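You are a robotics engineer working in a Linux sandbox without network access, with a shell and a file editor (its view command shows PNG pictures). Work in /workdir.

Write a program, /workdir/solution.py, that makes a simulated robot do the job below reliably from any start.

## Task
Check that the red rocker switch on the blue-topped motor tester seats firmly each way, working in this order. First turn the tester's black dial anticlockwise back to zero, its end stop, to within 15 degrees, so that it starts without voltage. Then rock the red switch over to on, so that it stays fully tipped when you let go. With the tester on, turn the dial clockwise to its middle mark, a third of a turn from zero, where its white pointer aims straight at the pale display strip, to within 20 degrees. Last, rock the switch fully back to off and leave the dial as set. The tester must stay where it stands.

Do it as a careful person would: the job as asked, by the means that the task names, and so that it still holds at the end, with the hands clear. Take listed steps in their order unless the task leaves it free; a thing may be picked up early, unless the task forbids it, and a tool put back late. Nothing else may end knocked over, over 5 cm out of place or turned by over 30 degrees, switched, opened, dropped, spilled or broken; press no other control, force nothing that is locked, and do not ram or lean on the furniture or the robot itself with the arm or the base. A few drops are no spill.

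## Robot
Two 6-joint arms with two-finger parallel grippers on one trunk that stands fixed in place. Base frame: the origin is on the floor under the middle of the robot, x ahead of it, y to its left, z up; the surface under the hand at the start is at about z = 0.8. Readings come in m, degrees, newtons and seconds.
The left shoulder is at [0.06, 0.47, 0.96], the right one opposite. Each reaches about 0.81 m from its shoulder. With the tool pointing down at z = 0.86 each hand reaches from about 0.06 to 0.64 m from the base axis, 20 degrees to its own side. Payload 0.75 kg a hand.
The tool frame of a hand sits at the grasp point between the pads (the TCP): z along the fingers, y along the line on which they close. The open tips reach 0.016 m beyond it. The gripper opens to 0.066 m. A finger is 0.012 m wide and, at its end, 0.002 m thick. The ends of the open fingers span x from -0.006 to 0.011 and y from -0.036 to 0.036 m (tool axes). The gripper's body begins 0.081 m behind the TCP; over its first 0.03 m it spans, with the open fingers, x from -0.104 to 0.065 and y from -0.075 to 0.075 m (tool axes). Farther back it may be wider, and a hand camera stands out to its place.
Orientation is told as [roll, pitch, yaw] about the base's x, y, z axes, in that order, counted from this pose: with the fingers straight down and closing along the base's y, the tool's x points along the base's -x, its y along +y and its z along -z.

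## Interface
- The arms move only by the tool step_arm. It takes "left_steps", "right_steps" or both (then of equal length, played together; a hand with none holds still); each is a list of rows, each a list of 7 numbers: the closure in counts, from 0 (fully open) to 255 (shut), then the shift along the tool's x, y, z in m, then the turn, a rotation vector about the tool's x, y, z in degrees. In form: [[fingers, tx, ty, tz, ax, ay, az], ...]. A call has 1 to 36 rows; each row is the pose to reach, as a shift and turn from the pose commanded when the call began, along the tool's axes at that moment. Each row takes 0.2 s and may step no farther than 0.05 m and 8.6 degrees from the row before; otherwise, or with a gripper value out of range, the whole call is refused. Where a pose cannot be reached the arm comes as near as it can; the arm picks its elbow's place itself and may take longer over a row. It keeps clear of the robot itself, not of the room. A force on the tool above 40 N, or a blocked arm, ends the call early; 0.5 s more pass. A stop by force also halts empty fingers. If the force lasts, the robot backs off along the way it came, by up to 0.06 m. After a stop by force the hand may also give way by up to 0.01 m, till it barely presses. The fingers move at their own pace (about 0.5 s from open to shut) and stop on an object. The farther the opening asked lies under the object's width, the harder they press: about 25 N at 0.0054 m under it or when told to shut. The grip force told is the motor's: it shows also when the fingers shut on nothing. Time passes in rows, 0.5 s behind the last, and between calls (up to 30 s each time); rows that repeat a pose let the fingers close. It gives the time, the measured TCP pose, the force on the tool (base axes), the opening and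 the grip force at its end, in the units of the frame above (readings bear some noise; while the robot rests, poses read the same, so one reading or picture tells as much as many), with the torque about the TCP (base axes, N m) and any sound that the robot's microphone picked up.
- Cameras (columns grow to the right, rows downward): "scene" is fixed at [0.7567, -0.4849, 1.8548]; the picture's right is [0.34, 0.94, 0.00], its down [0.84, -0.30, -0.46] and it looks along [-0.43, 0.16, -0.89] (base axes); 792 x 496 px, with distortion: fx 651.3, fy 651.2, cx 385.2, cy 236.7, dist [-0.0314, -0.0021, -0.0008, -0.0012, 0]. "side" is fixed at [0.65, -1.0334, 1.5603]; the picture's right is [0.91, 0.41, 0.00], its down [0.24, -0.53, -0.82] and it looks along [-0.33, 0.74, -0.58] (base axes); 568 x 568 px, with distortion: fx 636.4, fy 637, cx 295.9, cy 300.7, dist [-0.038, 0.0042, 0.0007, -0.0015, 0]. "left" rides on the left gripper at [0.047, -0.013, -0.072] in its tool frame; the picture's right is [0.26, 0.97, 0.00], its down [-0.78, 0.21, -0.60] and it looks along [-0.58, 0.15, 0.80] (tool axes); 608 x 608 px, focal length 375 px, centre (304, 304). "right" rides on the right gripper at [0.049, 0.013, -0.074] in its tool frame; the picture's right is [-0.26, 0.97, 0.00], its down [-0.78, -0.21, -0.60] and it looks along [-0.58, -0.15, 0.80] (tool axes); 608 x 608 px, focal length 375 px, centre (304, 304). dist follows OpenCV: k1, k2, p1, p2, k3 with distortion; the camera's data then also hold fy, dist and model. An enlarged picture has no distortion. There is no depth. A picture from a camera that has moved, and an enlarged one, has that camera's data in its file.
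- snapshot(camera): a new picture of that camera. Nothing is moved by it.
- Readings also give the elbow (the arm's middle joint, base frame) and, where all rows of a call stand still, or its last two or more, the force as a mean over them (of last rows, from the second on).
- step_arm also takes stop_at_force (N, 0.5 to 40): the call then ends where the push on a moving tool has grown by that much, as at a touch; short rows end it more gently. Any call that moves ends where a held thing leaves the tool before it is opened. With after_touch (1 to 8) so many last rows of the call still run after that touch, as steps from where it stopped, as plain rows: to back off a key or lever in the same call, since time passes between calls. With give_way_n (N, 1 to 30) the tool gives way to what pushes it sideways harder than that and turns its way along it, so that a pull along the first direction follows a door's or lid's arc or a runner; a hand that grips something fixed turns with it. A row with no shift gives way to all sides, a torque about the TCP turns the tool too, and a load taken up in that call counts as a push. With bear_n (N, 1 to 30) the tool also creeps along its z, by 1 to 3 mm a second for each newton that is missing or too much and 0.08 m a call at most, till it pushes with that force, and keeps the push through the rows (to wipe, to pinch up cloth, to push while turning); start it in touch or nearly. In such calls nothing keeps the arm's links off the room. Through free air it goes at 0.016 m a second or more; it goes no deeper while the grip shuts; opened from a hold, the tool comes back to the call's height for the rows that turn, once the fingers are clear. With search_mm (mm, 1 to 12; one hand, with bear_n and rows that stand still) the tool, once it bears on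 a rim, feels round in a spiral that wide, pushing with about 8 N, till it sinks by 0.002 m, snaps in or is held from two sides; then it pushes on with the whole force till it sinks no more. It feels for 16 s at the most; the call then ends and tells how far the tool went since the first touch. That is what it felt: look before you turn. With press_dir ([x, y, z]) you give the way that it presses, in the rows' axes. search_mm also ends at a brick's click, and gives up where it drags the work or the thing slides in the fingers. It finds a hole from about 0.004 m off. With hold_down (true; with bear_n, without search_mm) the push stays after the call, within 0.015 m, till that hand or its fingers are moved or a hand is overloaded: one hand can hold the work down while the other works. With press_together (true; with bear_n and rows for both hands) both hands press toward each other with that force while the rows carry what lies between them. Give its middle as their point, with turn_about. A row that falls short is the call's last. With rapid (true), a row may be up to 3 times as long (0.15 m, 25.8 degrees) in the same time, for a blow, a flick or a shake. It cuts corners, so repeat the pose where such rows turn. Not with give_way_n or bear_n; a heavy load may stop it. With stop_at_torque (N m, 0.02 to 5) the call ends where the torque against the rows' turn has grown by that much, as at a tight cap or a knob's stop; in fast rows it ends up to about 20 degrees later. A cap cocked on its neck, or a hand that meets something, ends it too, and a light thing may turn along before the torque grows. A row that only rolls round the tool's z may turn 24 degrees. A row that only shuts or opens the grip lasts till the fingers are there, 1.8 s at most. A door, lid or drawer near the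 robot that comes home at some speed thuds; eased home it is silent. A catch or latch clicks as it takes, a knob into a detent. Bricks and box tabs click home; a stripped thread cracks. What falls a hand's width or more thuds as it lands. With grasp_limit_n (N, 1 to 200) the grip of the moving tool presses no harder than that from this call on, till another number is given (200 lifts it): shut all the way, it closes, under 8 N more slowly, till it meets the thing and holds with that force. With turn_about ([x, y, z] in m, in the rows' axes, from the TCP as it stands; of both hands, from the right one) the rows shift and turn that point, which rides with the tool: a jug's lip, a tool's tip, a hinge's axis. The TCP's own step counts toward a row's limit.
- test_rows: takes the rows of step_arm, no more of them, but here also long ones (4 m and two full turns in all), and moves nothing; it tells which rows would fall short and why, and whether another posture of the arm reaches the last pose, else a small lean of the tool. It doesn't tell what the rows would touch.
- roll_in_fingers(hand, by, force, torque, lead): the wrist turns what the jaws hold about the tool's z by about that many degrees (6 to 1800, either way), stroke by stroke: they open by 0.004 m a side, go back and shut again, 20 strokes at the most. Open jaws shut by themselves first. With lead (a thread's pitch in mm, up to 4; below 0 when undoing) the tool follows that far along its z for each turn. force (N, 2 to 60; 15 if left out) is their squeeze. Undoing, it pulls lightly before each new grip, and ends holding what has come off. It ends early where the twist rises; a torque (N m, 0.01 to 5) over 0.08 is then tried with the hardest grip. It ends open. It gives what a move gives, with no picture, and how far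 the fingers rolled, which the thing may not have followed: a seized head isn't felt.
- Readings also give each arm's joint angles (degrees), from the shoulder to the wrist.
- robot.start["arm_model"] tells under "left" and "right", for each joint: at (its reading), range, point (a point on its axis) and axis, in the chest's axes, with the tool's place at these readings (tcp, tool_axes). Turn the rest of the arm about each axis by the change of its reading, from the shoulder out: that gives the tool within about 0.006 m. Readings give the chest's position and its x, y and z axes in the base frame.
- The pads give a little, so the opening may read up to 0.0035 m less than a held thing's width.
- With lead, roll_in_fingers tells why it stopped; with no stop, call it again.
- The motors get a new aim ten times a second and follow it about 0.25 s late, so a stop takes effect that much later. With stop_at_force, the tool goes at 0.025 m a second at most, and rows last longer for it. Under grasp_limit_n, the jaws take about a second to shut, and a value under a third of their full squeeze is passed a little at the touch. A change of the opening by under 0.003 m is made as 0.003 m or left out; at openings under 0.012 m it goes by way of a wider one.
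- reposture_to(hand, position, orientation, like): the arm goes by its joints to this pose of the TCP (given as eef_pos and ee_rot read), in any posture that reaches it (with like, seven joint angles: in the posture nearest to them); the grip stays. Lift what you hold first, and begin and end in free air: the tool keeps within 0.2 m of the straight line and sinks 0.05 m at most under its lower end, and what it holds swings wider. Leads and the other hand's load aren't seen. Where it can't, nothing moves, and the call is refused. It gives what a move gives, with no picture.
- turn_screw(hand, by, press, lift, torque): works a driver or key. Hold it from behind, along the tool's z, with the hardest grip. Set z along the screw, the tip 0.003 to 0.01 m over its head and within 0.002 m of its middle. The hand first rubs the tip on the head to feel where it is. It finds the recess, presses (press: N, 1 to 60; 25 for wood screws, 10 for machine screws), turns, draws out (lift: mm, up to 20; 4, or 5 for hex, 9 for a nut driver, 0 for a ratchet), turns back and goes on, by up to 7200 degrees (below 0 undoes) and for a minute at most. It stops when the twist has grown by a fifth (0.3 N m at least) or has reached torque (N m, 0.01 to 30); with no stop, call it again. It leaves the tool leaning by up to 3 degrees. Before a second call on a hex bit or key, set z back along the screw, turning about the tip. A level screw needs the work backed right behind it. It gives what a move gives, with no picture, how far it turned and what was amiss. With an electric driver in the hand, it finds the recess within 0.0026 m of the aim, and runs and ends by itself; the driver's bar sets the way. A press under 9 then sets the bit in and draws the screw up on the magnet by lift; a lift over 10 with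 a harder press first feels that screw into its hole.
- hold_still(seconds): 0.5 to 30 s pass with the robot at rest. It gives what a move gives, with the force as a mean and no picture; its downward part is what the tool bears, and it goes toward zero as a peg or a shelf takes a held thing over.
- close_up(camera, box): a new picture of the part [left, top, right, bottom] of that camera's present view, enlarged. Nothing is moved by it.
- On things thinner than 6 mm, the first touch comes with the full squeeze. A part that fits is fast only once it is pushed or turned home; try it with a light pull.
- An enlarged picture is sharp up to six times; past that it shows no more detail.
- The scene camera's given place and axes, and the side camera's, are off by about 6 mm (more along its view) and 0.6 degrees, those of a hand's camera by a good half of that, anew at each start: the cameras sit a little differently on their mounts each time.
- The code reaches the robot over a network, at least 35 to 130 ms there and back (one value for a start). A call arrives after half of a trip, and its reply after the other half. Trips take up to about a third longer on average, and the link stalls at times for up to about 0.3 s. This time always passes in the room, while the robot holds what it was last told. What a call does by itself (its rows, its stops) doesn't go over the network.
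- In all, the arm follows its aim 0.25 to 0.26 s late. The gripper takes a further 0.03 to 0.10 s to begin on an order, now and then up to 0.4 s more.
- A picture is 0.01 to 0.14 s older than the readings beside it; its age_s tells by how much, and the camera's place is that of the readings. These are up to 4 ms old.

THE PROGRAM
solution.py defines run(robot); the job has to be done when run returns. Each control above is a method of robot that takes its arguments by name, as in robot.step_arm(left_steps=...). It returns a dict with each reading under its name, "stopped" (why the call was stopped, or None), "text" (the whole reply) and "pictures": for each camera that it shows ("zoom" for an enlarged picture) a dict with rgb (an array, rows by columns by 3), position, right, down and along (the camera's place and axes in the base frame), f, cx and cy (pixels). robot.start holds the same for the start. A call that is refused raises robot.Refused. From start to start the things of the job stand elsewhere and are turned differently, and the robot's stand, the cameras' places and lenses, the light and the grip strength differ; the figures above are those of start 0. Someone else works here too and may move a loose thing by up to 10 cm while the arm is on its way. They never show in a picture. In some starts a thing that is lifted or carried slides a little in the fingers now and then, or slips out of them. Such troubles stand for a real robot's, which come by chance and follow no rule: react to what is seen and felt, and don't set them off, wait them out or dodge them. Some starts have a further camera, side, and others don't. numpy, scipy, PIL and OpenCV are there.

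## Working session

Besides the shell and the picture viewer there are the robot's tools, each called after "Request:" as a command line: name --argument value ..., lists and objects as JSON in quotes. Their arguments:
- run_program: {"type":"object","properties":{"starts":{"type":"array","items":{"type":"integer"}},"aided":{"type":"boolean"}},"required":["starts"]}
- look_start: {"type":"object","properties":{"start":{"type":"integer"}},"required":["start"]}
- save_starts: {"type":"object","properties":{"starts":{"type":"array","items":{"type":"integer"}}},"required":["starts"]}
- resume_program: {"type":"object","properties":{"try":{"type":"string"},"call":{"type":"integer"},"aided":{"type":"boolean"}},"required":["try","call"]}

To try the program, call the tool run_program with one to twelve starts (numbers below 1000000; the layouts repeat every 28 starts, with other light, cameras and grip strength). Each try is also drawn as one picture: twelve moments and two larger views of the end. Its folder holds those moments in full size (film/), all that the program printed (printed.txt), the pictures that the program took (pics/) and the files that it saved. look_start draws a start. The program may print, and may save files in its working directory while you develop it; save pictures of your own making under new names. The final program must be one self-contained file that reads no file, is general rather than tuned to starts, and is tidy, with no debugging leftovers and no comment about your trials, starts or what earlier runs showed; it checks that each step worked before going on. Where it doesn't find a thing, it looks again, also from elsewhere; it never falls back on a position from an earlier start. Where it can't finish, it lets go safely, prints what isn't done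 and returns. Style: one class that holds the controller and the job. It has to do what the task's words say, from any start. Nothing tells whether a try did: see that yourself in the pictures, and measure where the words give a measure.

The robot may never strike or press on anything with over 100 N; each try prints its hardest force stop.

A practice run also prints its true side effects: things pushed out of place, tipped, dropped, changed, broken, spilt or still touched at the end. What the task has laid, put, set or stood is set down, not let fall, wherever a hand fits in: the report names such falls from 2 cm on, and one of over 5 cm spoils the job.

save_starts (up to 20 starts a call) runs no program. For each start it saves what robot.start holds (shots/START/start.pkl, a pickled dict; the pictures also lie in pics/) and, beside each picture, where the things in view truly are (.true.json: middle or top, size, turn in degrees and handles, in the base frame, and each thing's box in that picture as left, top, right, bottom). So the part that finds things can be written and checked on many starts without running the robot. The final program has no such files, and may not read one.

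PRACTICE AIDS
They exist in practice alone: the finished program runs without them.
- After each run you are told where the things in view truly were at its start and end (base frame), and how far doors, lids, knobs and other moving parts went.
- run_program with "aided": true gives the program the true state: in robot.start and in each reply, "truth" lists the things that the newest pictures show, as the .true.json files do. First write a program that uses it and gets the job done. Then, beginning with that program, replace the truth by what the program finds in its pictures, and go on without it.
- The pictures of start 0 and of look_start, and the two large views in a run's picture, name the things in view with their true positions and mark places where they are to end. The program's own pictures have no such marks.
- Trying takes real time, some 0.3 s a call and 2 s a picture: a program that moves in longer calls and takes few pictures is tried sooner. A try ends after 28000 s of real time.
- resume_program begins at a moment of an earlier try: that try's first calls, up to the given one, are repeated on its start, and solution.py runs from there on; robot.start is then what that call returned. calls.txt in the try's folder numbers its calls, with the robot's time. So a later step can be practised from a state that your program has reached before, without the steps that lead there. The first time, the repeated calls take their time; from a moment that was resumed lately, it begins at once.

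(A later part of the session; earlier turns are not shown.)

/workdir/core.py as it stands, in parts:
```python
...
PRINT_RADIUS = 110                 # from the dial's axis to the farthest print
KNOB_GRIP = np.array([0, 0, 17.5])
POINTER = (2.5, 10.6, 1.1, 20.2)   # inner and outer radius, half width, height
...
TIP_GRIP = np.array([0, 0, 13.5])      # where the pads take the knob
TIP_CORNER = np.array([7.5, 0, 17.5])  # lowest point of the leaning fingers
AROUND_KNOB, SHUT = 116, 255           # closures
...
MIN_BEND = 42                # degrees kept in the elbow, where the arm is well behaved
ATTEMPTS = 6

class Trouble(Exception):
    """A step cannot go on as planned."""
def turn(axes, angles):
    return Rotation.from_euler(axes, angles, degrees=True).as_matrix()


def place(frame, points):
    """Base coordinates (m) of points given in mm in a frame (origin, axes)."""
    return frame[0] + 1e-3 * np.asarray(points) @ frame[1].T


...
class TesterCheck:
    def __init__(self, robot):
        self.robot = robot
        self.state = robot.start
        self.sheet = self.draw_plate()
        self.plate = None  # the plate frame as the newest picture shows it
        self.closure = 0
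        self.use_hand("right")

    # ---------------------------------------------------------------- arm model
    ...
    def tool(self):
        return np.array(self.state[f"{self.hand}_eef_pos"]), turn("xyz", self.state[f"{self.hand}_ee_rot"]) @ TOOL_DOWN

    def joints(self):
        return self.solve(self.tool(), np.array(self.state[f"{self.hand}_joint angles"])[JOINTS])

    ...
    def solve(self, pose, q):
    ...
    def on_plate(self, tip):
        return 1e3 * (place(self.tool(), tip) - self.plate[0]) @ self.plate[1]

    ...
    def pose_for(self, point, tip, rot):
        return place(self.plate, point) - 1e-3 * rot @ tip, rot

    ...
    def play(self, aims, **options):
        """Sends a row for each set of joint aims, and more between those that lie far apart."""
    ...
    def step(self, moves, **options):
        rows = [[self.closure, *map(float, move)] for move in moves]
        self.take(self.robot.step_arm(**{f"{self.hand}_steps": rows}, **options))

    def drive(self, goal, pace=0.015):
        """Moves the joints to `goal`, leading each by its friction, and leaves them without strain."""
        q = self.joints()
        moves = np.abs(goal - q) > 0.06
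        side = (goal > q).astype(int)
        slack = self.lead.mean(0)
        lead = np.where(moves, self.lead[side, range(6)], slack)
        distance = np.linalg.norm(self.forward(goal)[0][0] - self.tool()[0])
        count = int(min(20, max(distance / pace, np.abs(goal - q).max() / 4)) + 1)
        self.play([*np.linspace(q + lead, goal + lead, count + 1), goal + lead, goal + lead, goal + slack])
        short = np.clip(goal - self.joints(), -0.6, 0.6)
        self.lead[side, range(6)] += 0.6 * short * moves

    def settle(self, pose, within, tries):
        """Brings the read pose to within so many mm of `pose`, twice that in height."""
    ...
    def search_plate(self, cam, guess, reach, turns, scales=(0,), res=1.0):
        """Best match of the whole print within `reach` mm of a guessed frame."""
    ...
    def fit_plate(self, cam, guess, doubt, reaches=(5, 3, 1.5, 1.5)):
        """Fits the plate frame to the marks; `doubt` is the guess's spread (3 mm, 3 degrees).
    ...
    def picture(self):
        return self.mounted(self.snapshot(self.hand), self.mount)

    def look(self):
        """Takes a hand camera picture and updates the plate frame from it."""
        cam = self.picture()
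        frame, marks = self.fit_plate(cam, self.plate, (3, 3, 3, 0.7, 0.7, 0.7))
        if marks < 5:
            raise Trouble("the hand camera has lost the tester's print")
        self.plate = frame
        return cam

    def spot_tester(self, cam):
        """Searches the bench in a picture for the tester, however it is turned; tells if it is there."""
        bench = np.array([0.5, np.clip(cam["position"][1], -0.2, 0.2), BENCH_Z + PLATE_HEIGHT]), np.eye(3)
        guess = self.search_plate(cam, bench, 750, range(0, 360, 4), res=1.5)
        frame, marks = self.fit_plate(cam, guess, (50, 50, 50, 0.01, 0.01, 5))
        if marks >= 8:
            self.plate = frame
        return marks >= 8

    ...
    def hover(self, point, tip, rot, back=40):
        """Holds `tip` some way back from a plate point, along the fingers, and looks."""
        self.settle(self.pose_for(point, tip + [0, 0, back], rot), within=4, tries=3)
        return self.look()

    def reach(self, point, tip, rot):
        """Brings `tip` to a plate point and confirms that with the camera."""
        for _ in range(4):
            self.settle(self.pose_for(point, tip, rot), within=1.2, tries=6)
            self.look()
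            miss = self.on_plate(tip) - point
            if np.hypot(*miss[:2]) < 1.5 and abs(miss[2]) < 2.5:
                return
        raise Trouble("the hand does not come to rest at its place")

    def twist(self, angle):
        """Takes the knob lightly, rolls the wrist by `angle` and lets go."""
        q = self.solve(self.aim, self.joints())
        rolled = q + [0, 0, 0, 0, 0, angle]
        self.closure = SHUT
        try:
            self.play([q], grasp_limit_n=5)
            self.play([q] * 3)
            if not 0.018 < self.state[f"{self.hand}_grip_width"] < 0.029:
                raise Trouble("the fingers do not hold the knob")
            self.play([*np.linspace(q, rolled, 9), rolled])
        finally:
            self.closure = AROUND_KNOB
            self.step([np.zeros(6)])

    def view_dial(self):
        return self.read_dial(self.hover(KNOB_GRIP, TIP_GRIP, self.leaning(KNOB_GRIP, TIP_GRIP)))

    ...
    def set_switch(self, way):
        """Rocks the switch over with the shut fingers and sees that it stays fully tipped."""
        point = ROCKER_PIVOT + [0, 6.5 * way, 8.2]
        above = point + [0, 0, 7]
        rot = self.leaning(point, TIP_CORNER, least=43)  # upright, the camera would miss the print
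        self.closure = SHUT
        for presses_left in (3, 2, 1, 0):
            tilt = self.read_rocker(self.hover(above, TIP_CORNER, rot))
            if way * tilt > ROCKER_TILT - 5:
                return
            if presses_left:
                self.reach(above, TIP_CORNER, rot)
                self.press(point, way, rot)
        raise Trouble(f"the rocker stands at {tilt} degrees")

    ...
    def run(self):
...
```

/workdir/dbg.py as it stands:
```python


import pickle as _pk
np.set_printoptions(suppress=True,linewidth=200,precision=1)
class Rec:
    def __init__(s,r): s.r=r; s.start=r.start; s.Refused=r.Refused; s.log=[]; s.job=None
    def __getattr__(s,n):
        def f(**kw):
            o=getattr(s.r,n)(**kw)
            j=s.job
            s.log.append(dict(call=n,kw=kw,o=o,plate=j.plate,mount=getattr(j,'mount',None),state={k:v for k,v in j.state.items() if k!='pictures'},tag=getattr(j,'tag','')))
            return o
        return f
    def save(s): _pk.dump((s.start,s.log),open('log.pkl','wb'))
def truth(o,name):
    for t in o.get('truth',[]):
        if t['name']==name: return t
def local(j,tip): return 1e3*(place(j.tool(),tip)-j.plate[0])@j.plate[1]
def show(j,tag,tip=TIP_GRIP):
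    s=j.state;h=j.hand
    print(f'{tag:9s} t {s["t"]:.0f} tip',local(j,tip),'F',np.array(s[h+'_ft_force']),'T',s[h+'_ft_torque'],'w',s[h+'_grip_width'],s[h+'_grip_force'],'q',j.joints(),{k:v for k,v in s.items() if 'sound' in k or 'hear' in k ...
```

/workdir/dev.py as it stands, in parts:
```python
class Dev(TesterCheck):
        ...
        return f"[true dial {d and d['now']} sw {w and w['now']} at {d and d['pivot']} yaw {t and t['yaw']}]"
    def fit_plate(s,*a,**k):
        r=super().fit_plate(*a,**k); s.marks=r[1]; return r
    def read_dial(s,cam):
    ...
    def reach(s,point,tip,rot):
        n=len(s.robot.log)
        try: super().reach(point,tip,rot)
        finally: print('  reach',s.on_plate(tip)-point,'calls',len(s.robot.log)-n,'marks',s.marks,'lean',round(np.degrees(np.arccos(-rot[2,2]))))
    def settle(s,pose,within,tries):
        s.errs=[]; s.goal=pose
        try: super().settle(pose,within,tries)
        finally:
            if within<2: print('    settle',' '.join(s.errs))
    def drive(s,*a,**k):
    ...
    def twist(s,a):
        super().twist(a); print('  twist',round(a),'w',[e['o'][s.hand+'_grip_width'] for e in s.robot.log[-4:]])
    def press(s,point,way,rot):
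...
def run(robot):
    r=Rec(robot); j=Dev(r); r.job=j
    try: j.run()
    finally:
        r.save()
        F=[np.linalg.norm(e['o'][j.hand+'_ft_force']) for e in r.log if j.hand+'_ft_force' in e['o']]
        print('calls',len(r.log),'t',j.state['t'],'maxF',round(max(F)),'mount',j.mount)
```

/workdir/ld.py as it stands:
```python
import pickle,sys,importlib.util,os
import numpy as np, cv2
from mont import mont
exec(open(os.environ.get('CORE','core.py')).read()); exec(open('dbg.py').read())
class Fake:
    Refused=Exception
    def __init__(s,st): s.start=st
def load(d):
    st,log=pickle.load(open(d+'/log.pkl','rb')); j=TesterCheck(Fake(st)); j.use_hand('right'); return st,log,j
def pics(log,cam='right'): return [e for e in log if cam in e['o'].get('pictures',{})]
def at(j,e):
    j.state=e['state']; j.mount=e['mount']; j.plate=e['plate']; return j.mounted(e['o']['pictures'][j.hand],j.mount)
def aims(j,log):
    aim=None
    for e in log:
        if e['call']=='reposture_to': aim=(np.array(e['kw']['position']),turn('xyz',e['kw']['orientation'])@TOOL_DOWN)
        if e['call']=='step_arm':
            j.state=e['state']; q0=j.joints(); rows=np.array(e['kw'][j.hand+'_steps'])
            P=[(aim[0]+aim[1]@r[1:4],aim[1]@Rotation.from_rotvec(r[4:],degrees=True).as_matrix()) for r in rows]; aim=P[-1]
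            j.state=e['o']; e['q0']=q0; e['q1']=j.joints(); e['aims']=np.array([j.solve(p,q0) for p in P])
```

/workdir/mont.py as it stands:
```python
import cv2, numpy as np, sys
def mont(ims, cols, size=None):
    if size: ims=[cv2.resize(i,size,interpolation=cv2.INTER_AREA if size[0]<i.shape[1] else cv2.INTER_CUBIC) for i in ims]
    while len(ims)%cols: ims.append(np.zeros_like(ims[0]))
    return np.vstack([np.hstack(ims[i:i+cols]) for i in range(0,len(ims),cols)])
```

View /workdir/view/a.png

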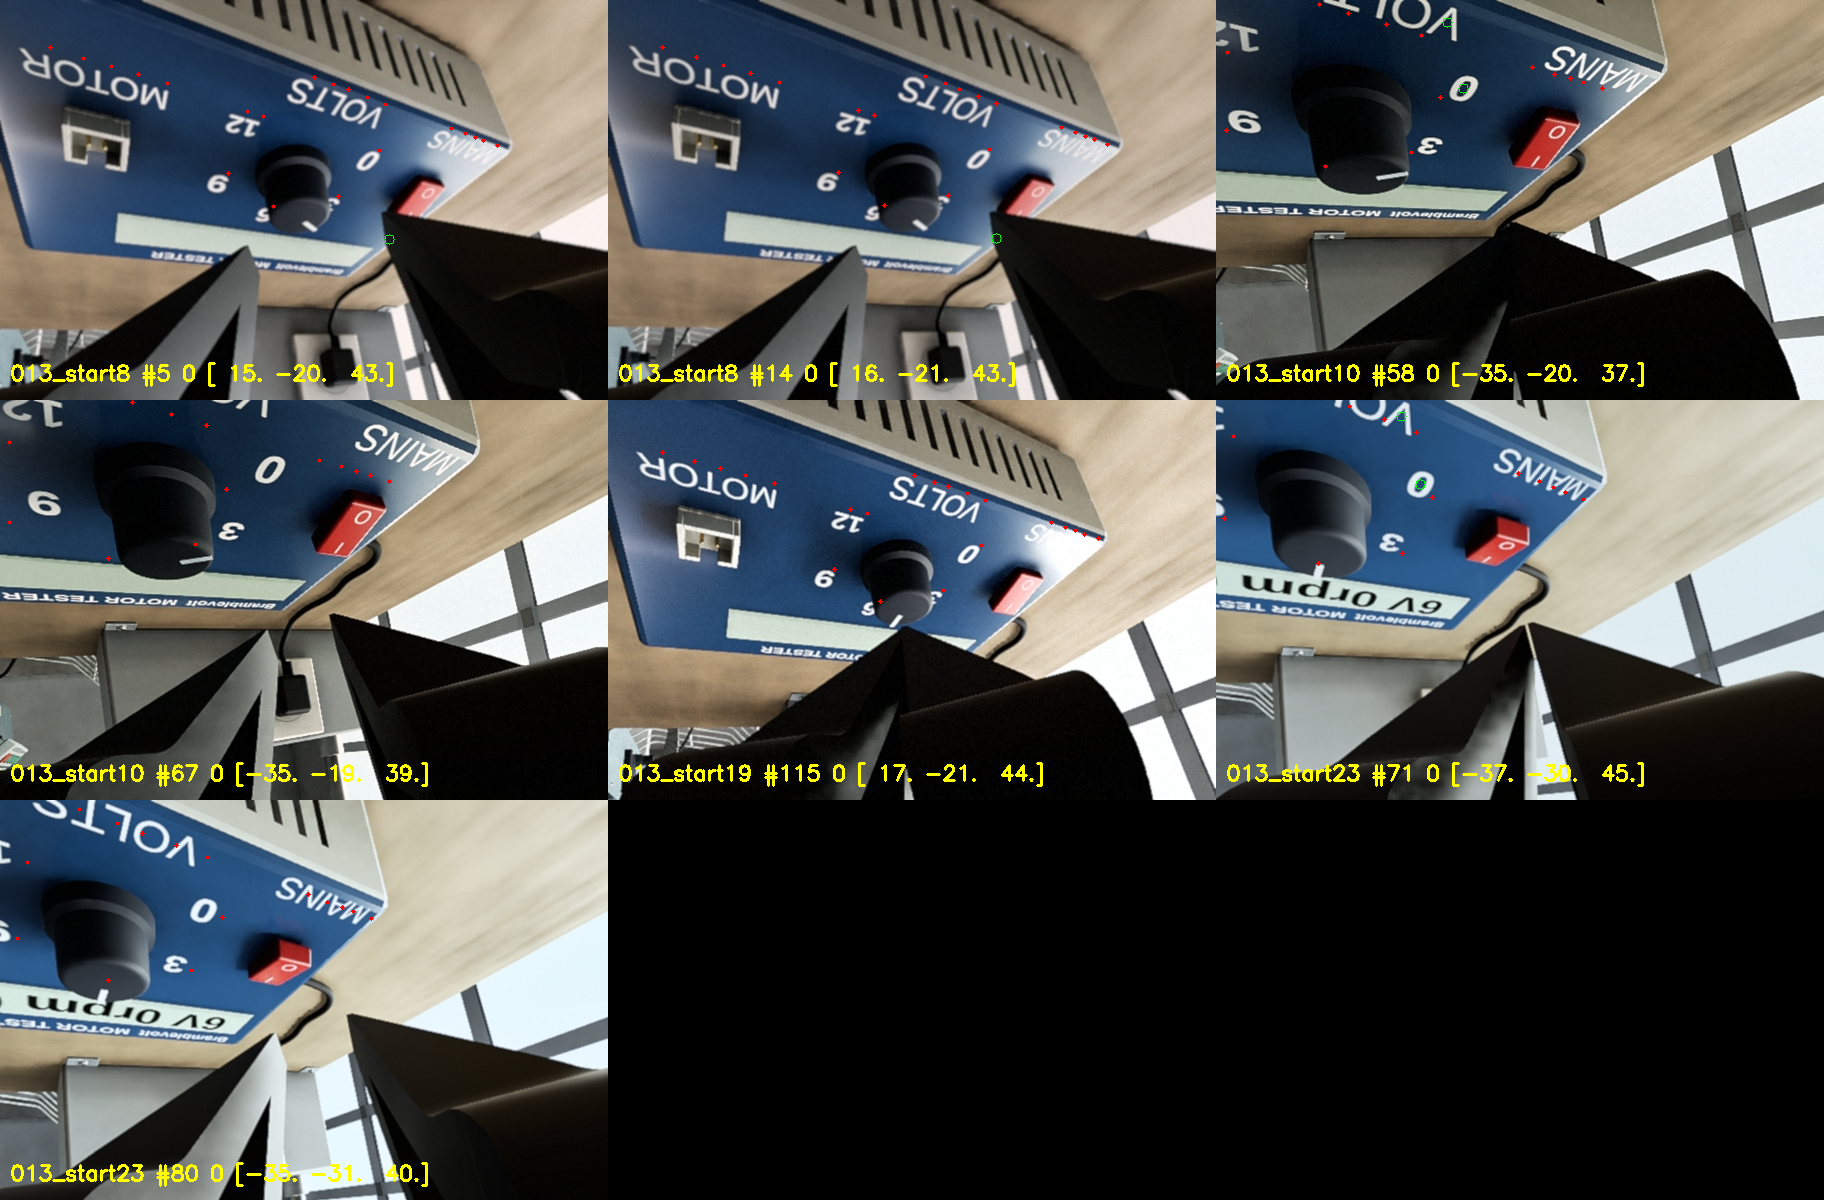

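```bash
cd /workdir; cat > an6.py <<'E'
from ld import *
for d in sys.argv[1:]:
    st,log,j=load(d); prev=None; print(d); c=0
    for i,e in enumerate(log):
        if 'right' not in e['o'].get('pictures',{}) or e['plate'] is None or i<3 or 'scene' in log[i-1]['o'].get('pictures',{}): continue
        cam=at(j,e); g=j.search_plate(cam,j.plate,25,(-3,0,3),(-.1,-.05,0,.05,.1)); fr,n=j.fit_plate(cam,g,(20,20,20,4,4,4))
        tip=place(j.tool(),TIP_GRIP); loc=1e3*(tip-fr[0])@fr[1]
        if prev is not None:
            dl=loc-1e3*(tip-prev[0])@prev[1]
        else: dl=np.zeros(3)
        print(i,log[i-1]['call'][:4],n,'tip',loc.round(),'jump',dl,'rot',Rotation.from_matrix(fr[1]@turn('z',90)).as_rotvec(degrees=True),'org',(1e3*fr[0]).round(),'q',j.joints().round())
        prev=fr; c+=1
        if c>22: break
E
python3 an6.py runs/013_start8 runs/013_start10 runs/013_start23 | cut -c1-170
```

```text
runs/013_start8
3 repo 25 tip [ 37. -55. 101.] jump [0. 0. 0.] rot [ 5.   3.4 -4. ] org [607. -67. 851.] q [36. 31. 69.  0. 49. -0.]
5 step 24 tip [  9. -21.  49.] jump [-3.  -3.9 -2.2] rot [ 5.1  3.4 -4.2] org [611. -71. 853.] q [34. 42. 61.  9. 43. -4.]
12 repo 25 tip [ 37. -57. 101.] jump [3.4 2.2 1.3] rot [ 5.   3.4 -4. ] org [609. -67. 852.] q [36. 31. 68. -0. 49. -0.]
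14 step 24 tip [ 10. -22.  48.] jump [-3.5 -3.5 -2.4] rot [ 5.   3.4 -4.2] org [613. -71. 854.] q [34. 42. 61.  9. 42. -4.]
21 repo 25 tip [ 37. -55. 100.] jump [3.4 4.4 2.3] rot [ 5.1  3.5 -4. ] org [608. -67. 852.] q [36. 31. 68. -0. 49. -0.]
23 step 24 tip [ 10. -23.  49.] jump [-3.3 -4.  -2.1] rot [ 5.1  3.4 -4.3] org [612. -71. 853.] q [34. 42. 61.  8. 43. -4.]
30 repo 25 tip [ 37. -55. 100.] jump [2.9 3.5 1.7] rot [ 5.   3.4 -4. ] org [608. -67. 852.] q [36. 31. 69.  0. 49. -0.]
32 step 23 tip [ 11. -22.  48.] jump [-3.2 -3.9 -2.1] rot [ 5.1  3.4 -4.3] org [612. -71. 854.] q [34. 42. 62.  9. 42. -4.]
39 repo 25 tip [ 38. -56. 101.] jump [4.  3.8 2.4] rot [ 5.   3.4 -4. ] org [609. -66. 852.] q [36. 31. 69. -0. 49. -0.]
41 step 24 tip [ 10. -22.  48.] jump [-3.5 -3.8 -2.4] rot [ 5.   3.4 -4.2] org [612. -70. 854.] q [34. 42. 61.  8. 43. -3.]
48 repo 25 tip [ 37. -55. 100.] jump [2.2 4.2 2.4] rot [ 5.   3.4 -4. ] org [608. -67. 852.] q [36. 31. 69. -0. 48. -0.]
50 step 24 tip [ 10. -22.  48.] jump [-3.5 -4.2 -2.6] rot [ 5.   3.4 -4.3] org [612. -71. 854.] q [34. 42. 61.  9. 43. -4.]
runs/013_start10
3 repo 24 tip [ 40. -51. 103.] jump [0. 0. 0.] rot [-0.4 -2.2 -1.9] org [612. -58. 854.] q [37. 31. 69. -0. 45.  1.]
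5 step 21 tip [ 18. -14.  50.] jump [3.3 4.3 0.3] rot [-0.1 -2.2 -1.5] org [608. -54. 854.] q [37. 42. 62. -2. 39.  1.]
7 step 15 tip [ 2.  3. 18.] jump [1.  1.6 0.8] rot [-0.1 -2.  -1.5] org [606. -53. 853.] q [38. 50. 54. -2. 40. 18.]
12 step 15 tip [ 0. -1. 16.] jump [-0.4  0.1 -0. ] rot [-0.1 -1.9 -1.5] org [606. -54. 853.] q [38. 49. 54. -2. 39. 18.]
23 repo 24 tip [ 41. -51. 103.] jump [-2.7 -5.5 -1.5] rot [-0.3 -2.2 -2. ] org [612. -57. 855.] q [37. 31. 69. -0. 45.  0.]
25 step 22 tip [ 18. -12.  51.] jump [3.5 4.5 0.2] rot [-0.1 -2.1 -1.6] org [608. -53. 854.] q [37. 42. 62. -3. 39.  1.]
28 step 15 tip [ 0.  2. 18.] jump [0.3 1.7 0.9] rot [-0.2 -2.  -1.6] org [606. -53. 853.] q [38. 49. 54. -2. 39. 18.]
31 step 15 tip [-0. -1. 18.] jump [ 0.2 -0.2 -0.1] rot [-0.  -1.9 -1.5] org [606. -53. 853.] q [38. 49. 54. -2. 39. 18.]
36 step 12 tip [ 1. -0. 18.] jump [0.7 0.5 0.2] rot [-0.3 -2.4 -1.7] org [606. -52. 853.] q [ 38.  49.  54.  -2.  39. -16.]
39 step 15 tip [-0. -0. 18.] jump [-0.7 -0.2 -0.3] rot [ 0.  -2.  -1.4] org [606. -53. 853.] q [38. 49. 55. -2. 38. 18.]
44 step 13 tip [ 0.  0. 19.] jump [ 0.4  0.4 -0.1] rot [-0.2 -2.3 -1.6] org [606. -52. 853.] q [ 38.  49.  55.  -2.  39. -16.]
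49 step 17 tip [-0. -1. 18.] jump [-0.2 -0.4  0.1] rot [-0.1 -2.2 -1.5] org [606. -53. 853.] q [38. 49. 55. -2. 39.  7.]
54 step 20 tip [-1.  0. 18.] jump [ 0.2  0.5 -0. ] rot [-0.1 -2.2 -1.6] org [605. -52. 853.] q [38. 49. 55. -2. 38. -6.]
56 step 24 tip [ 15. -22.  46.] jump [-1.2 -2.  -0.7] rot [-0.1 -2.2 -1.6] org [607. -54. 854.] q [38. 42. 63. -2. 40.  1.]
58 step 11 tip [-33. -13.  44.] jump [ 3.2  5.6 -1.2] rot [ 0.6 -1.6 -0.5] org [602. -49. 855.] q [41. 43. 66. -2. 20.  1.]
65 repo 24 tip [ 41. -50. 103.] jump [-4.8 -7.7  0.1] rot [-0.2 -2.2 -2. ] org [612. -57. 855.] q [37. 31. 69. -0. 45.  0.]
67 step 9 tip [-29.  -7.  46.] jump [ 6.6 10.6 -0.9] rot [ 0.8 -1.6 -0.4] org [602. -49. 855.] q [40. 44. 66. -4. 19.  2.]
74 repo 24 tip [ 42. -51. 101.] jump [-4.2 -8.2 -0.6] rot [-0.3 -2.2 -2. ] org [612. -57. 855.] q [37. 31. 69.  0. 46.  0.]
76 step 9 tip [-31.  -7.  48.] jump [ 6.8 11.2 -1. ] rot [ 0.8 -1.5 -0.3] org [601. -49. 855.] q [41. 44. 66. -4. 19.  2.]
83 repo 24 tip [ 41. -50. 102.] jump [-5.4 -7.8  0.5] rot [-0.3 -2.3 -1.9] org [612. -58. 855.] q [37. 31. 69. -0. 46.  1.]
85 step 9 tip [-30.  -8.  49.] jump [ 6.5 10.3 -0.9] rot [ 0.7 -1.6 -0.4] org [602. -50. 854.] q [41. 43. 66. -4. 20.  3.]
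92 repo 24 tip [ 42. -50. 103.] jump [-4.2 -7.6 -0.1] rot [-0.3 -2.2 -2. ] org [612. -57. 854.] q [37. 31. 69. -0. 45.  0.]
94 step 9 tip [-30.  -8.  47.] jump [ 6.8 10.7 -1.4] rot [ 0.8 -1.6 -0.4] org [601. -49. 855.] q [41. 43. 66. -4. 19.  3.]
runs/013_start23
3 repo 24 tip [ 30. -33.  99.] jump [0. 0. 0.] rot [ 2.7  2.1 -2.6] org [556. -65. 852.] q [39. 34. 61.  0. 62. -0.]
5 step 19 tip [  9. -14.  52.] jump [-1.4 -1.7 -0.9] rot [ 2.6  2.2 -2.7] org [558. -66. 852.] q [38. 41. 58.  4. 58. -2.]
7 step 12 tip [-2. -1. 19.] jump [-1.5 -1.1  0.5] rot [ 2.6  2.9 -2.7] org [559. -68. 852.] q [38. 47. 54.  4. 55. 24.]
11 step 12 tip [ 1. -0. 18.] jump [ 0.2 -0.3 -0. ] rot [ 2.7  2.9 -2.7] org [559. -67. 852.] q [38. 47. 55.  4. 54. 23.]
16 step 10 tip [ 1. -2. 19.] jump [0.8 0.  0.1] rot [ 2.5  1.7 -2.9] org [560. -67. 852.] q [ 38.  46.  55.   4.  55. -27.]
19 step 12 tip [ 0.  0. 17.] jump [-0.6 -0.2 -0.4] rot [ 2.7  2.3 -2.7] org [560. -67. 852.] q [38. 47. 54.  4. 55.  9.]
24 step 12 tip [-1. -0. 18.] jump [0.4 0.3 0.3] rot [ 2.5  1.9 -2.8] org [559. -67. 852.] q [ 38.  47.  54.   4.  55. -13.]
26 step 19 tip [ 12. -13.  50.] jump [ 0.7  0.8 -0.3] rot [ 2.7  2.1 -2.7] org [558. -66. 852.] q [38. 41. 59.  4. 56. -2.]
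28 step 8 tip [-41. -15.  55.] jump [-2.8 -0.9  2.7] rot [ 3.3  2.6 -2.8] org [559. -68. 849.] q [41. 37. 73.  6. 27. -4.]
33 step 5 tip [-59.   5.  21.] jump [-0.9 -0.6 -0.4] rot [ 3.3  2.8 -2.9] org [559. -69. 849.] q [41. 45. 65.  6. 27. -4.]
42 step 8 tip [-38. -15.  53.] jump [0.7 0.1 0.2] rot [ 3.3  2.6 -2.8] org [559. -68. 849.] q [41. 37. 73.  7. 27. -5.]
44 step 18 tip [ 14. -10.  52.] jump [ 3.2  1.3 -3.6] rot [ 2.8  2.1 -2.7] org [559. -66. 853.] q [37. 41. 58.  5. 58. -2.]
46 step 10 tip [ 0. -1. 17.] jump [-0.7 -1.2  0.8] rot [ 2.5  1.7 -2.9] org [560. -67. 852.] q [ 38.  47.  54.   4.  55. -27.]
51 step 12 tip [-0. -0. 19.] jump [-1.   0.4  0.1] rot [ 2.6  2.9 -2.7] org [559. -68. 852.] q [38. 47. 54.  4. 55. 23.]
55 step 10 tip [ 1.  0. 19.] jump [ 1.1 -0.1 -0. ] rot [ 2.5  1.7 -2.9] org [559. -67. 852.] q [ 38.  47.  54.   4.  55. -27.]
60 step 12 tip [ 0. -1. 19.] jump [-0.8 -0.1  0.3] rot [ 2.7  2.9 -2.7] org [559. -67. 852.] q [38. 47. 54.  4. 55. 23.]
62 step 11 tip [ 1. -0. 16.] jump [ 0.5 -0.1 -0.4] rot [ 2.5  1.8 -2.9] org [560. -67. 852.] q [ 38.  47.  54.   4.  55. -20.]
67 step 12 tip [-1.  1. 18.] jump [-0.7  0.4  0.1] rot [ 2.7  2.6 -2.6] org [559. -67. 852.] q [38. 47. 54.  5. 55. 16.]
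69 step 19 tip [ 12. -12.  53.] jump [ 1.4  1.  -0.4] rot [ 2.7  2.1 -2.7] org [558. -66. 853.] q [37. 41. 58.  4. 58. -2.]
71 step 9 tip [-42. -29.  57.] jump [-3.4 -1.   3.5] rot [ 3.1  2.6 -2.9] org [558. -69. 848.] q [42. 35. 76.  7. 26. -4.]
78 repo 24 tip [ 30. -33.  98.] jump [ 5.3  2.5 -3.4] rot [ 2.7  2.1 -2.6] org [557. -64. 852.] q [39. 34. 62.  0. 62. -0.]
80 step 11 tip [-42. -32.  50.] jump [-4.7 -2.9  2.4] rot [ 2.8  2.6 -2.8] org [559. -69. 849.] q [42. 35. 76.  7. 26. -4.]
87 repo 24 tip [ 31. -34.  99.] jump [ 5.3  2.8 -2.1] rot [ 2.7  2.  -2.6] org [557. -64. 852.] q [39. 34. 62.  0. 62. -0.]
```

```bash
cd /workdir; cat > an4.py <<'E'
from ld import *
import glob
for d in sys.argv[1:]:
    st,log,j=load(d)
    for i,e in enumerate(log):
        if e['kw'].get('grasp_limit_n'):
            j.plate=e['plate']; j.state=e['state']; p,R=j.tool()
            low=min(j.on_plate(TIP_CORNER+[0,s*11.5,0])[2] for s in (-1,1)); 
            hi=max(j.on_plate(TIP_CORNER+[0,s*11.5,0])[2] for s in (-1,1))
            ws=[log[k]['o'].get('right_grip_width') for k in range(i,i+3)]
            a0=truth(log[i-1]['o'],'volts dial'); nx=[x for x in log[i:] if 'pictures' in x['o'] and x['o']['pictures']][0]; a1=truth(nx['o'],'volts dial')
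            j.state=log[i+1]['o']; q0=j.joints()[5]; j.state=log[i+2]['o']; q1=j.joints()[5]; j.state=e['state']
            print(d[5:],i,j.on_plate(TIP_GRIP),f'corners {low:.1f} {hi:.1f}',ws,f'roll {q1-q0:.0f}',a0 and a1 and round(a1['now']-a0['now']),'STOP' if log[i+2]['o']['stopped'] else '')
E
python3 an4.py runs/013_start{0,10,14,19,23} runs/011* runs/012_start7
```

```text
013_start0 8 [-0.8 -1.2 17. ] corners 8.3 12.1 [0.0226, 0.0226, 0.0226] roll -44 -37 
013_start0 17 [-0.4 -0.2 16.7] corners 8.4 11.3 [0.0226, 0.0226, 0.0226] roll -32 -23 
013_start0 43 [-0.1 -0.2 17.7] corners 9.0 12.8 [0.0226, 0.0226, 0.0226] roll 44 37 
013_start0 53 [ 0.6  0.1 17.2] corners 8.4 12.4 [0.0229, 0.0229, 0.0226] roll 43 38 
013_start0 62 [ 0.7 -0.2 17.9] corners 9.1 13.0 [0.0226, 0.0226, 0.0226] roll 44 38 
013_start0 71 [-0.5 -0.6 16.3] corners 8.8 9.7 [0.0222, 0.0222, 0.0218] roll 10 7 
013_start10 13 [ 0.1 -0.7 16.3] corners 6.9 10.9 [0.0254, 0.0254, 0.0224] roll -21 -7 STOP
013_start10 32 [-0.3 -0.9 17.8] corners 8.5 12.3 [0.0232, 0.0232, 0.023] roll -33 -25 
013_start10 40 [-0.  -0.1 17.7] corners 8.2 12.2 [0.0227, 0.0227, 0.0224] roll -34 -24 
013_start10 50 [-0.5 -0.7 17.6] corners 9.1 10.8 [0.0219, 0.0219, 0.0221] roll -12 -4 
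013_start14 8 [-0.2  0.  17.8] corners 9.4 13.4 [0.0226, 0.0226, 0.0221] roll -51 -48 
013_start14 18 [-0.2  0.4 17.3] corners 9.8 11.5 [0.0221, 0.0221, 0.0221] roll -21 -12 
013_start14 43 [-0.8 -0.5 16.1] corners 7.7 11.7 [0.0233, 0.0233, 0.0228] roll 51 44 
013_start14 50 [ 1.2  0.  18.4] corners 10.0 14.0 [0.0223, 0.0223, 0.0223] roll 51 47 
013_start14 59 [ 1.   0.3 17.5] corners 9.6 12.5 [0.0226, 0.0226, 0.0223] roll 36 33 
013_start19 15 [ 0.9 -0.7 15.7] corners 6.3 10.2 [0.023, 0.023, 0.0231] roll -34 -24 
013_start19 25 [-1.4 -0.2 18.7] corners 9.3 13.3 [0.0227, 0.0227, 0.0226] roll -34 -24 
013_start19 34 [-0.7 -0.7 15.6] corners 6.9 9.2 [0.0224, 0.0224, 0.0223] roll -20 -12 
013_start19 62 [-0.5  0.5 19.4] corners 10.1 14.0 [0.0224, 0.0224, 0.0222] roll 35 27 
013_start19 69 [ 0.8  1.2 16.9] corners 7.6 11.4 [0.0231, 0.0231, 0.023] roll 35 28 
013_start19 79 [ 0.9  1.  18.7] corners 9.4 13.3 [0.0226, 0.0226, 0.0224] roll 35 28 
013_start19 87 [-0.2  0.4 18.1] corners 8.8 12.6 [0.0226, 0.0226, 0.0226] roll 35 27 
013_start19 94 [ 0.9  0.2 17.9] corners 9.8 11.0 [0.0219, 0.0219, 0.0218] roll 11 10 
013_start23 12 [ 0.6 -0.4 18. ] corners 9.5 13.5 [0.0227, 0.0227, 0.0224] roll -50 -48 
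013_start23 20 [ 0.4  0.3 16.6] corners 9.0 10.8 [0.0221, 0.0221, 0.0218] roll -22 -12 
013_start23 47 [ 0.3 -1.  17.4] corners 9.1 13.0 [0.0224, 0.0224, 0.0221] roll 50 43 
013_start23 56 [ 1.1  0.4 18.4] corners 10.1 14.0 [0.0224, 0.0224, 0.0221] roll 50 48 
013_start23 63 [ 0.8 -0.4 16.2] corners 8.3 11.0 [0.0224, 0.0224, 0.0221] roll 35 31 
011_start2 22 [-0.2  0.3 14.1] corners 5.3 9.3 [0.025, 0.0248, 0.0225] roll -11 -8 STOP
011_start2 39 [ 0.1 -1.2 14.5] corners 5.7 9.8 [0.0232, 0.0232, 0.0231] roll -44 -38 
011_start2 51 [-1.  -0.2 14.4] corners 6.4 8.4 [0.0223, 0.0223, 0.0223] roll -20 -14 
011_start2 83 [ 0.4  1.4 14.4] corners 5.8 9.5 [0.0253, 0.0253, 0.0222] roll 16 16 STOP
011_start2 107 [ 0.3  0.1 13.3] corners 4.5 8.6 [0.0253, 0.0253, 0.0226] roll 11 9 STOP
011_start2 126 [ 0.6  0.4 15.2] corners 6.4 10.4 [0.0228, 0.0228, 0.0228] roll 44 36 
011_start2 140 [-0.  -0.1 13.6] corners 4.9 8.9 [0.025, 0.0244, 0.0236] roll 43 35 
011_start2 153 [-0.6  0.6 14.9] corners 6.8 9.0 [0.0226, 0.0226, 0.0225] roll 23 23 
011_start7 20 [ 0.9 -0.1 14.4] corners 5.0 8.9 [0.0256, 0.0256, 0.0224] roll -16 -4 STOP
011_start7 39 [ 0.4 -0.8 14.5] corners 5.2 9.1 [0.0232, 0.0232, 0.0232] roll -34 -25 
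011_start7 46 [ 0.6 -0.8 14.3] corners 5.0 8.8 [0.0232, 0.0232, 0.0232] roll -34 -24 
011_start7 56 [ 0.2 -0.4 14.3] corners 5.9 7.5 [0.0224, 0.0224, 0.0224] roll -13 -7 
011_start7 83 [ 0.2  1.2 15. ] corners 5.8 9.4 [0.0232, 0.0232, 0.0232] roll 34 26 
011_start7 90 [-0.5  1.  15.1] corners 5.9 9.4 [0.0232, 0.0232, 0.0236] roll 35 26 
011_start7 100 [-0.6  0.7 14.9] corners 5.7 9.3 [0.0232, 0.0232, 0.0234] roll 34 27 
011_start7 110 [ 0.4  1.1 14.2] corners 4.9 8.6 [0.0232, 0.0232, 0.0236] roll 34 25 
011_start7 117 [ 0.   0.1 14. ] corners 5.8 7.1 [0.0224, 0.0224, 0.0224] roll 15 12 
012_start7 10 [ 1.4  0.  17.4] corners 8.0 11.9 [0.0232, 0.0232, 0.0232] roll -34 -25 
012_start7 20 [ 0.2 -0.6 18.3] corners 8.9 12.9 [0.0228, 0.0228, 0.0226] roll -35 -24 
012_start7 29 [-0.8  0.3 17.4] corners 8.8 10.9 [0.0224, 0.0224, 0.0222] roll -17 -10 
012_start7 52 [ 0.4  0.8 18.1] corners 8.8 12.5 [0.0228, 0.0228, 0.0228] roll 35 28 
012_start7 59 [ 0.1  0.2 15.3] corners 6.1 9.8 [0.0232, 0.0232, 0.0234] roll 34 27 
012_start7 66 [ 0.1  0.9 15.5] corners 6.1 9.9 [0.0232, 0.0232, 0.0232] roll 34 28 
012_start7 73 [ 0.4  0.  16.4] corners 7.2 10.9 [0.0228, 0.0228, 0.0232] roll 35 28 
012_start7 80 [ 0.5  0.5 17.7] corners 9.8 10.4 [0.022, 0.022, 0.0218] roll 8 4 
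```

```bash
cd /workdir; python3 - <<'E'
s=open('core.py').read()
def rep(a,b,new):
    global s
    i=s.index(a); k=s.index(b,i); s=s[:i]+new+s[k:]
s=s.replace('KNOB_GRIP = np.array([0, 0, 17.5])','KNOB_GRIP = np.array([0, 0, 18.5])')
s=s.replace('ATTEMPTS = 6','ATTEMPTS = 8')
rep('    def look(self)','    def spot_tester(','''    def look(self):
        """Takes a hand camera picture and updates the plate frame from it."""
        cam = self.picture()
        guesses = self.plate, self.search_plate(cam, self.plate, 25, [0], np.linspace(-0.1, 0.1, 7))
        frame, marks = max((self.fit_plate(cam, guess, (4, 4, 4, 0.8, 0.8, 0.8)) for guess in guesses), key=lambda fit: fit[1])
        if marks < 5:
            raise Trouble("the hand camera has lost the tester's print")
        self.plate = frame
        return cam

''')
rep('    def reach(self','    def view_dial(','''    def reach(self, point, tip, rot):
        """Brings `tip` to a plate point, with a look on the way, and confirms that with the camera."""
        if np.linalg.norm(self.on_plate(tip) - point) > 20:
            self.hover(point, tip, rot, back=15)
        for _ in range(5):
            self.settle(self.pose_for(point, tip, rot), within=1.1, tries=6)
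            self.look()
            miss = self.on_plate(tip) - point
            if np.hypot(*miss[:2]) < 1.5 and abs(miss[2]) < 2:
                return
        raise Trouble("the hand does not come to rest at its place")

    def twist(self, angle):
        """Takes the knob lightly, rolls the wrist by `angle` and lets go."""
        q = self.solve(self.aim, self.joints())
        try:
            if not 0.018 < self.grip(SHUT, force=5) < 0.029:
                raise Trouble("the fingers do not hold the knob")
            self.play([q + [0, 0, 0, 0, 0, roll] for roll in (*np.linspace(0, angle, 9), angle)])
        finally:
            self.grip(AROUND_KNOB)

''')
s=s.replace('''    def drive(self''','''    def grip(self, closure, force=10):
        """Moves the fingers alone and waits till they rest; gives their opening."""
        self.closure = closure
        self.step(np.zeros((1, 6)), grasp_limit_n=force)
        self.step(np.zeros((3, 6)))
        return self.state[f"{self.hand}_grip_width"]

    def drive(self''')
s=s.replace('''        self.closure = AROUND_KNOB
        angle = self.view_dial()''','''        self.grip(AROUND_KNOB)
        angle = self.view_dial()''')
s=s.replace('''least=43)  # upright, the camera would miss the print
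        self.closure = SHUT
''','''least=49)  # more upright, the camera would miss the print
        if self.grip(SHUT) > 0.004:
            raise Trouble("the fingers do not shut")
''')
s=s.replace('''                self.closure = 0
                self.step(np.zeros((3, 6)))
''','''                self.grip(0)
''')
open('core.py','w').write(s)
s=open('dev.py').read()
s=s.replace("if within<2: print('    settle',' '.join(s.errs))","if within<2: s.note.append(' '.join(s.errs))")
s=s.replace("        n=len(s.robot.log)\n","        n=len(s.robot.log); s.note=[]\n")
s=s.replace("round(np.degrees(np.arccos(-rot[2,2]))))","round(np.degrees(np.arccos(-rot[2,2]))),' | '.join(s.note))")
s=s.replace("for e in s.robot.log[-4:]])","for e in s.robot.log[-5:]])")
s=s.replace('''    def fit_plate(s,*a,**k):
        r=super().fit_plate(*a,**k); s.marks=r[1]; return r''','''    def fit_plate(s,*a,**k):
        r=super().fit_plate(*a,**k); s.marks=(s.marks+[r[1]])[-2:]; return r''').replace("    tag=''\n","    tag=''; marks=[]\n",1)
s=s.replace('''        r.save()
''','''        r.save(); sys.stdout=so; open('trace.txt','w').write(buf.getvalue())
        print(''.join(l for l in buf.getvalue().splitlines(True) if l[0] not in 't '),end='')
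''').replace('''    try: j.run()''','''    import sys,io
    so=sys.stdout; sys.stdout=buf=io.StringIO()
    try: j.run()''')
open('dev.py','w').write(s)
E
cat core.py dbg.py dev.py > solution.py
```

```text
(no output)
```

Request:
run_program --starts '[8,10,23,19]' --aided true

```text
start 8: the program ran to its end; ended at 205 s after 135 calls; force stops 0; side effects: none; picture: runs/014_start8/film.png
truly, at the start (base frame, m): volts dial middle [0.609, -0.065, 0.861], turned to 60.0 degrees (shut 0.0, open 240.0); tester power switch middle [0.604, -0.009, 0.855], turned to -12.0 degrees (shut -12.0, open 12.0); blue rag middle [0.372, -0.802, 0.803], its own corners [[0.262, -0.686, 0.803], [0.273, -0.922, 0.803], [0.474, -0.915, 0.803], [0.463, -0.679, 0.803]], 100% lying open; foam swab middle [0.545, -0.792, 0.806], turned -87.0 degrees; felt oiler middle [0.528, -0.955, 0.807], turned -87.0 degrees; cover screw middle [0.625, -0.668, 0.807], turned -135.0 degrees; steel parts dish middle [0.635, -0.665, 0.813], turned -90.0 degrees; star screwdriver middle [0.535, -0.516, 0.813], turned 0.0 degrees; right bench drawer middle [0.41, -0.901, 0.691], slid to 0.0 (shut 0.0, open 0.33); cover screw middle [0.645, -0.684, 0.807], turned 100.0 degrees; cover screw middle [0.644, -0.643, 0.807], turned -130.0 degrees
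truly, at the end (base frame, m): volts dial middle [0.608, -0.065, 0.861], turned to 116.1 degrees (shut 0.0, open 240.0); tester power switch middle [0.604, -0.009, 0.855], turned to -12.0 degrees (shut -12.0, open 12.0); blue rag middle [0.372, -0.802, 0.803], its own corners [[0.262, -0.686, 0.803], [0.273, -0.922, 0.803], [0.474, -0.915, 0.803], [0.463, -0.679, 0.803]], 100% lying open; foam swab middle [0.545, -0.792, 0.806], turned -87.0 degrees; felt oiler middle [0.528, -0.955, 0.807], turned -87.0 degrees; cover screw middle [0.625, -0.668, 0.807], turned -135.0 degrees; steel parts dish middle [0.635, -0.665, 0.813], turned -90.0 degrees; right bench drawer middle [0.41, -0.901, 0.691], slid to 0.0 (shut 0.0, open 0.33); star screwdriver middle [0.535, -0.516, 0.813], turned 0.0 degrees; cover screw middle [0.645, -0.684, 0.807], turned 100.0 degrees; cover screw middle [0.644, -0.643, 0.807], turned -130.0 degrees
truly, parts that move: volts dial turns from 0 (shut) to 240 (open) degrees: 60 at the start, -0 to 116.1 on the way, 116.1 at the end; tester power switch turns from -12 (shut) to 12 (open) degrees: -12 at the start, -12 to 12 on the way, -12 at the end; right bench drawer slides from 0 (shut) to 330 (open) mm: 0 at the start, 0 to 0 on the way, 0 at the end; left bench drawer slides from 0 (shut) to 330 (open) mm: 0 at the start, 0 to 0 on the way, 0 at the end; motor pulley turns from 0 (shut) to 360 (open) degrees: -0 at the start, -0 to -0 on the way, -0 at the end
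Backing off: the dial's pointer cannot be made out
Done: switched on and off, dial at its middle mark.
calls 135 t 205.0 maxF 33 mount [-0.9 -4.8 -0.6 -0.2]

start 10: the program ran to its end; ended at 186 s after 127 calls; force stops 0; side effects: none; picture: runs/014_start10/film.png
truly, at the start (base frame, m): volts dial middle [0.608, -0.065, 0.861], turned to 60.0 degrees (shut 0.0, open 240.0); tester power switch middle [0.604, -0.009, 0.855], turned to -12.0 degrees (shut -12.0, open 12.0)
truly, at the end (base frame, m): volts dial middle [0.608, -0.065, 0.861], turned to 123.2 degrees (shut 0.0, open 240.0); tester power switch middle [0.604, -0.009, 0.855], turned to -12.0 degrees (shut -12.0, open 12.0); left bench drawer middle [0.41, -0.059, 0.691], slid to 0.0 (shut 0.0, open 0.33)
truly, parts that move: volts dial turns from 0 (shut) to 240 (open) degrees: 60 at the start, 0 to 123.2 on the way, 123.2 at the end; tester power switch turns from -12 (shut) to 12 (open) degrees: -12 at the start, -12 to 12 on the way, -12 at the end; left bench drawer slides from 0 (shut) to 330 (open) mm: 0 at the start, 0 to 0 on the way, 0 at the end; motor pulley turns from 0 (shut) to 360 (open) degrees: -0 at the start, -0 to -0 on the way, -0 at the end
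Done: switched on and off, dial at its middle mark.
calls 127 t 185.8 maxF 24 mount [-1.5 -0.8  0.1 -0.4]

start 23: the program ran to its end; ended at 161 s after 103 calls; force stops 0; side effects: none; picture: runs/014_start23/film.png
truly, at the start (base frame, m): volts dial middle [0.558, -0.065, 0.861], turned to 60.0 degrees (shut 0.0, open 240.0); tester power switch middle [0.554, -0.009, 0.855], turned to -12.0 degrees (shut -12.0, open 12.0); blue rag middle [0.322, -0.802, 0.803], its own corners [[0.212, -0.686, 0.803], [0.223, -0.922, 0.803], [0.424, -0.915, 0.803], [0.413, -0.679, 0.803]], 100% lying open; foam swab middle [0.495, -0.792, 0.806], turned -87.0 degrees; cover screw middle [0.575, -0.668, 0.807], turned -135.0 degrees; felt oiler middle [0.478, -0.955, 0.807], turned -87.0 degrees; steel parts dish middle [0.585, -0.665, 0.813], turned -90.0 degrees; cover screw middle [0.595, -0.684, 0.807], turned 100.0 degrees; cover screw middle [0.594, -0.643, 0.807], turned -130.0 degrees; star screwdriver middle [0.485, -0.516, 0.813], turned 0.0 degrees; motor tester middle [0.58, -0.07, 0.829], turned -90.0 degrees
truly, at the end (base frame, m): volts dial middle [0.558, -0.065, 0.861], turned to 119.9 degrees (shut 0.0, open 240.0); tester power switch middle [0.554, -0.009, 0.855], turned to -12.0 degrees (shut -12.0, open 12.0); blue rag middle [0.322, -0.802, 0.803], its own corners [[0.212, -0.686, 0.803], [0.223, -0.922, 0.803], [0.424, -0.915, 0.803], [0.413, -0.679, 0.803]], 100% lying open; foam swab middle [0.495, -0.792, 0.806], turned -87.0 degrees; cover screw middle [0.575, -0.668, 0.807], turned -135.0 degrees; felt oiler middle [0.478, -0.955, 0.807], turned -87.0 degrees; steel parts dish middle [0.585, -0.665, 0.813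], turned -90.0 degrees; cover screw middle [0.595, -0.684, 0.807], turned 100.0 degrees; cover screw middle [0.594, -0.643, 0.807], turned -130.0 degrees; star screwdriver middle [0.485, -0.516, 0.813], turned 0.0 degrees; motor tester middle [0.58, -0.07, 0.829], turned -90.0 degrees
truly, parts that move: volts dial turns from 0 (shut) to 240 (open) degrees: 60 at the start, -0 to 119.9 on the way, 119.9 at the end; tester power switch turns from -12 (shut) to 12 (open) degrees: -12 at the start, -12 to 12 on the way, -12 at the end; motor pulley turns from 0 (shut) to 360 (open) degrees: -0 at the start, -0 to -0 on the way, -0 at the end
Done: switched on and off, dial at its middle mark.
calls 103 t 160.6 maxF 19 mount [-1.9 -5.   3.4 -0.2]

start 19: the program ran to its end; ended at 190 s after 130 calls; force stops 0; side effects: none; picture: runs/014_start19/film.png
truly, at the start (base frame, m): volts dial middle [0.608, -0.065, 0.861], turned to 60.0 degrees (shut 0.0, open 240.0); tester power switch middle [0.604, -0.009, 0.855], turned to -12.0 degrees (shut -12.0, open 12.0); left bench drawer middle [0.41, -0.059, 0.691], slid to 0.0 (shut 0.0, open 0.33); motor tester middle [0.63, -0.07, 0.829], turned -90.0 degrees
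truly, at the end (base frame, m): volts dial middle [0.608, -0.065, 0.861], turned to 121.0 degrees (shut 0.0, open 240.0); tester power switch middle [0.604, -0.009, 0.855], turned to -11.9 degrees (shut -12.0, open 12.0); motor tester middle [0.63, -0.07, 0.829], turned -90.0 degrees; left bench drawer middle [0.41, -0.059, 0.691], slid to 0.0 (shut 0.0, open 0.33)
truly, parts that move: volts dial turns from 0 (shut) to 240 (open) degrees: 60 at the start, -0 to 121 on the way, 121 at the end; tester power switch turns from -12 (shut) to 12 (open) degrees: -12 at the start, -12 to 12 on the way, -11.9 at the end; left bench drawer slides from 0 (shut) to 330 (open) mm: 0 at the start, 0 to 0 on the way, 0 at the end; motor pulley turns from 0 (shut) to 360 (open) degrees: -0 at the start, -0 to -0 on the way, -0 at the end
Done: switched on and off, dial at its middle mark.
calls 130 t 190.1 maxF 22 mount [ 0.1 -0.6 -3.8 -0.2]
```

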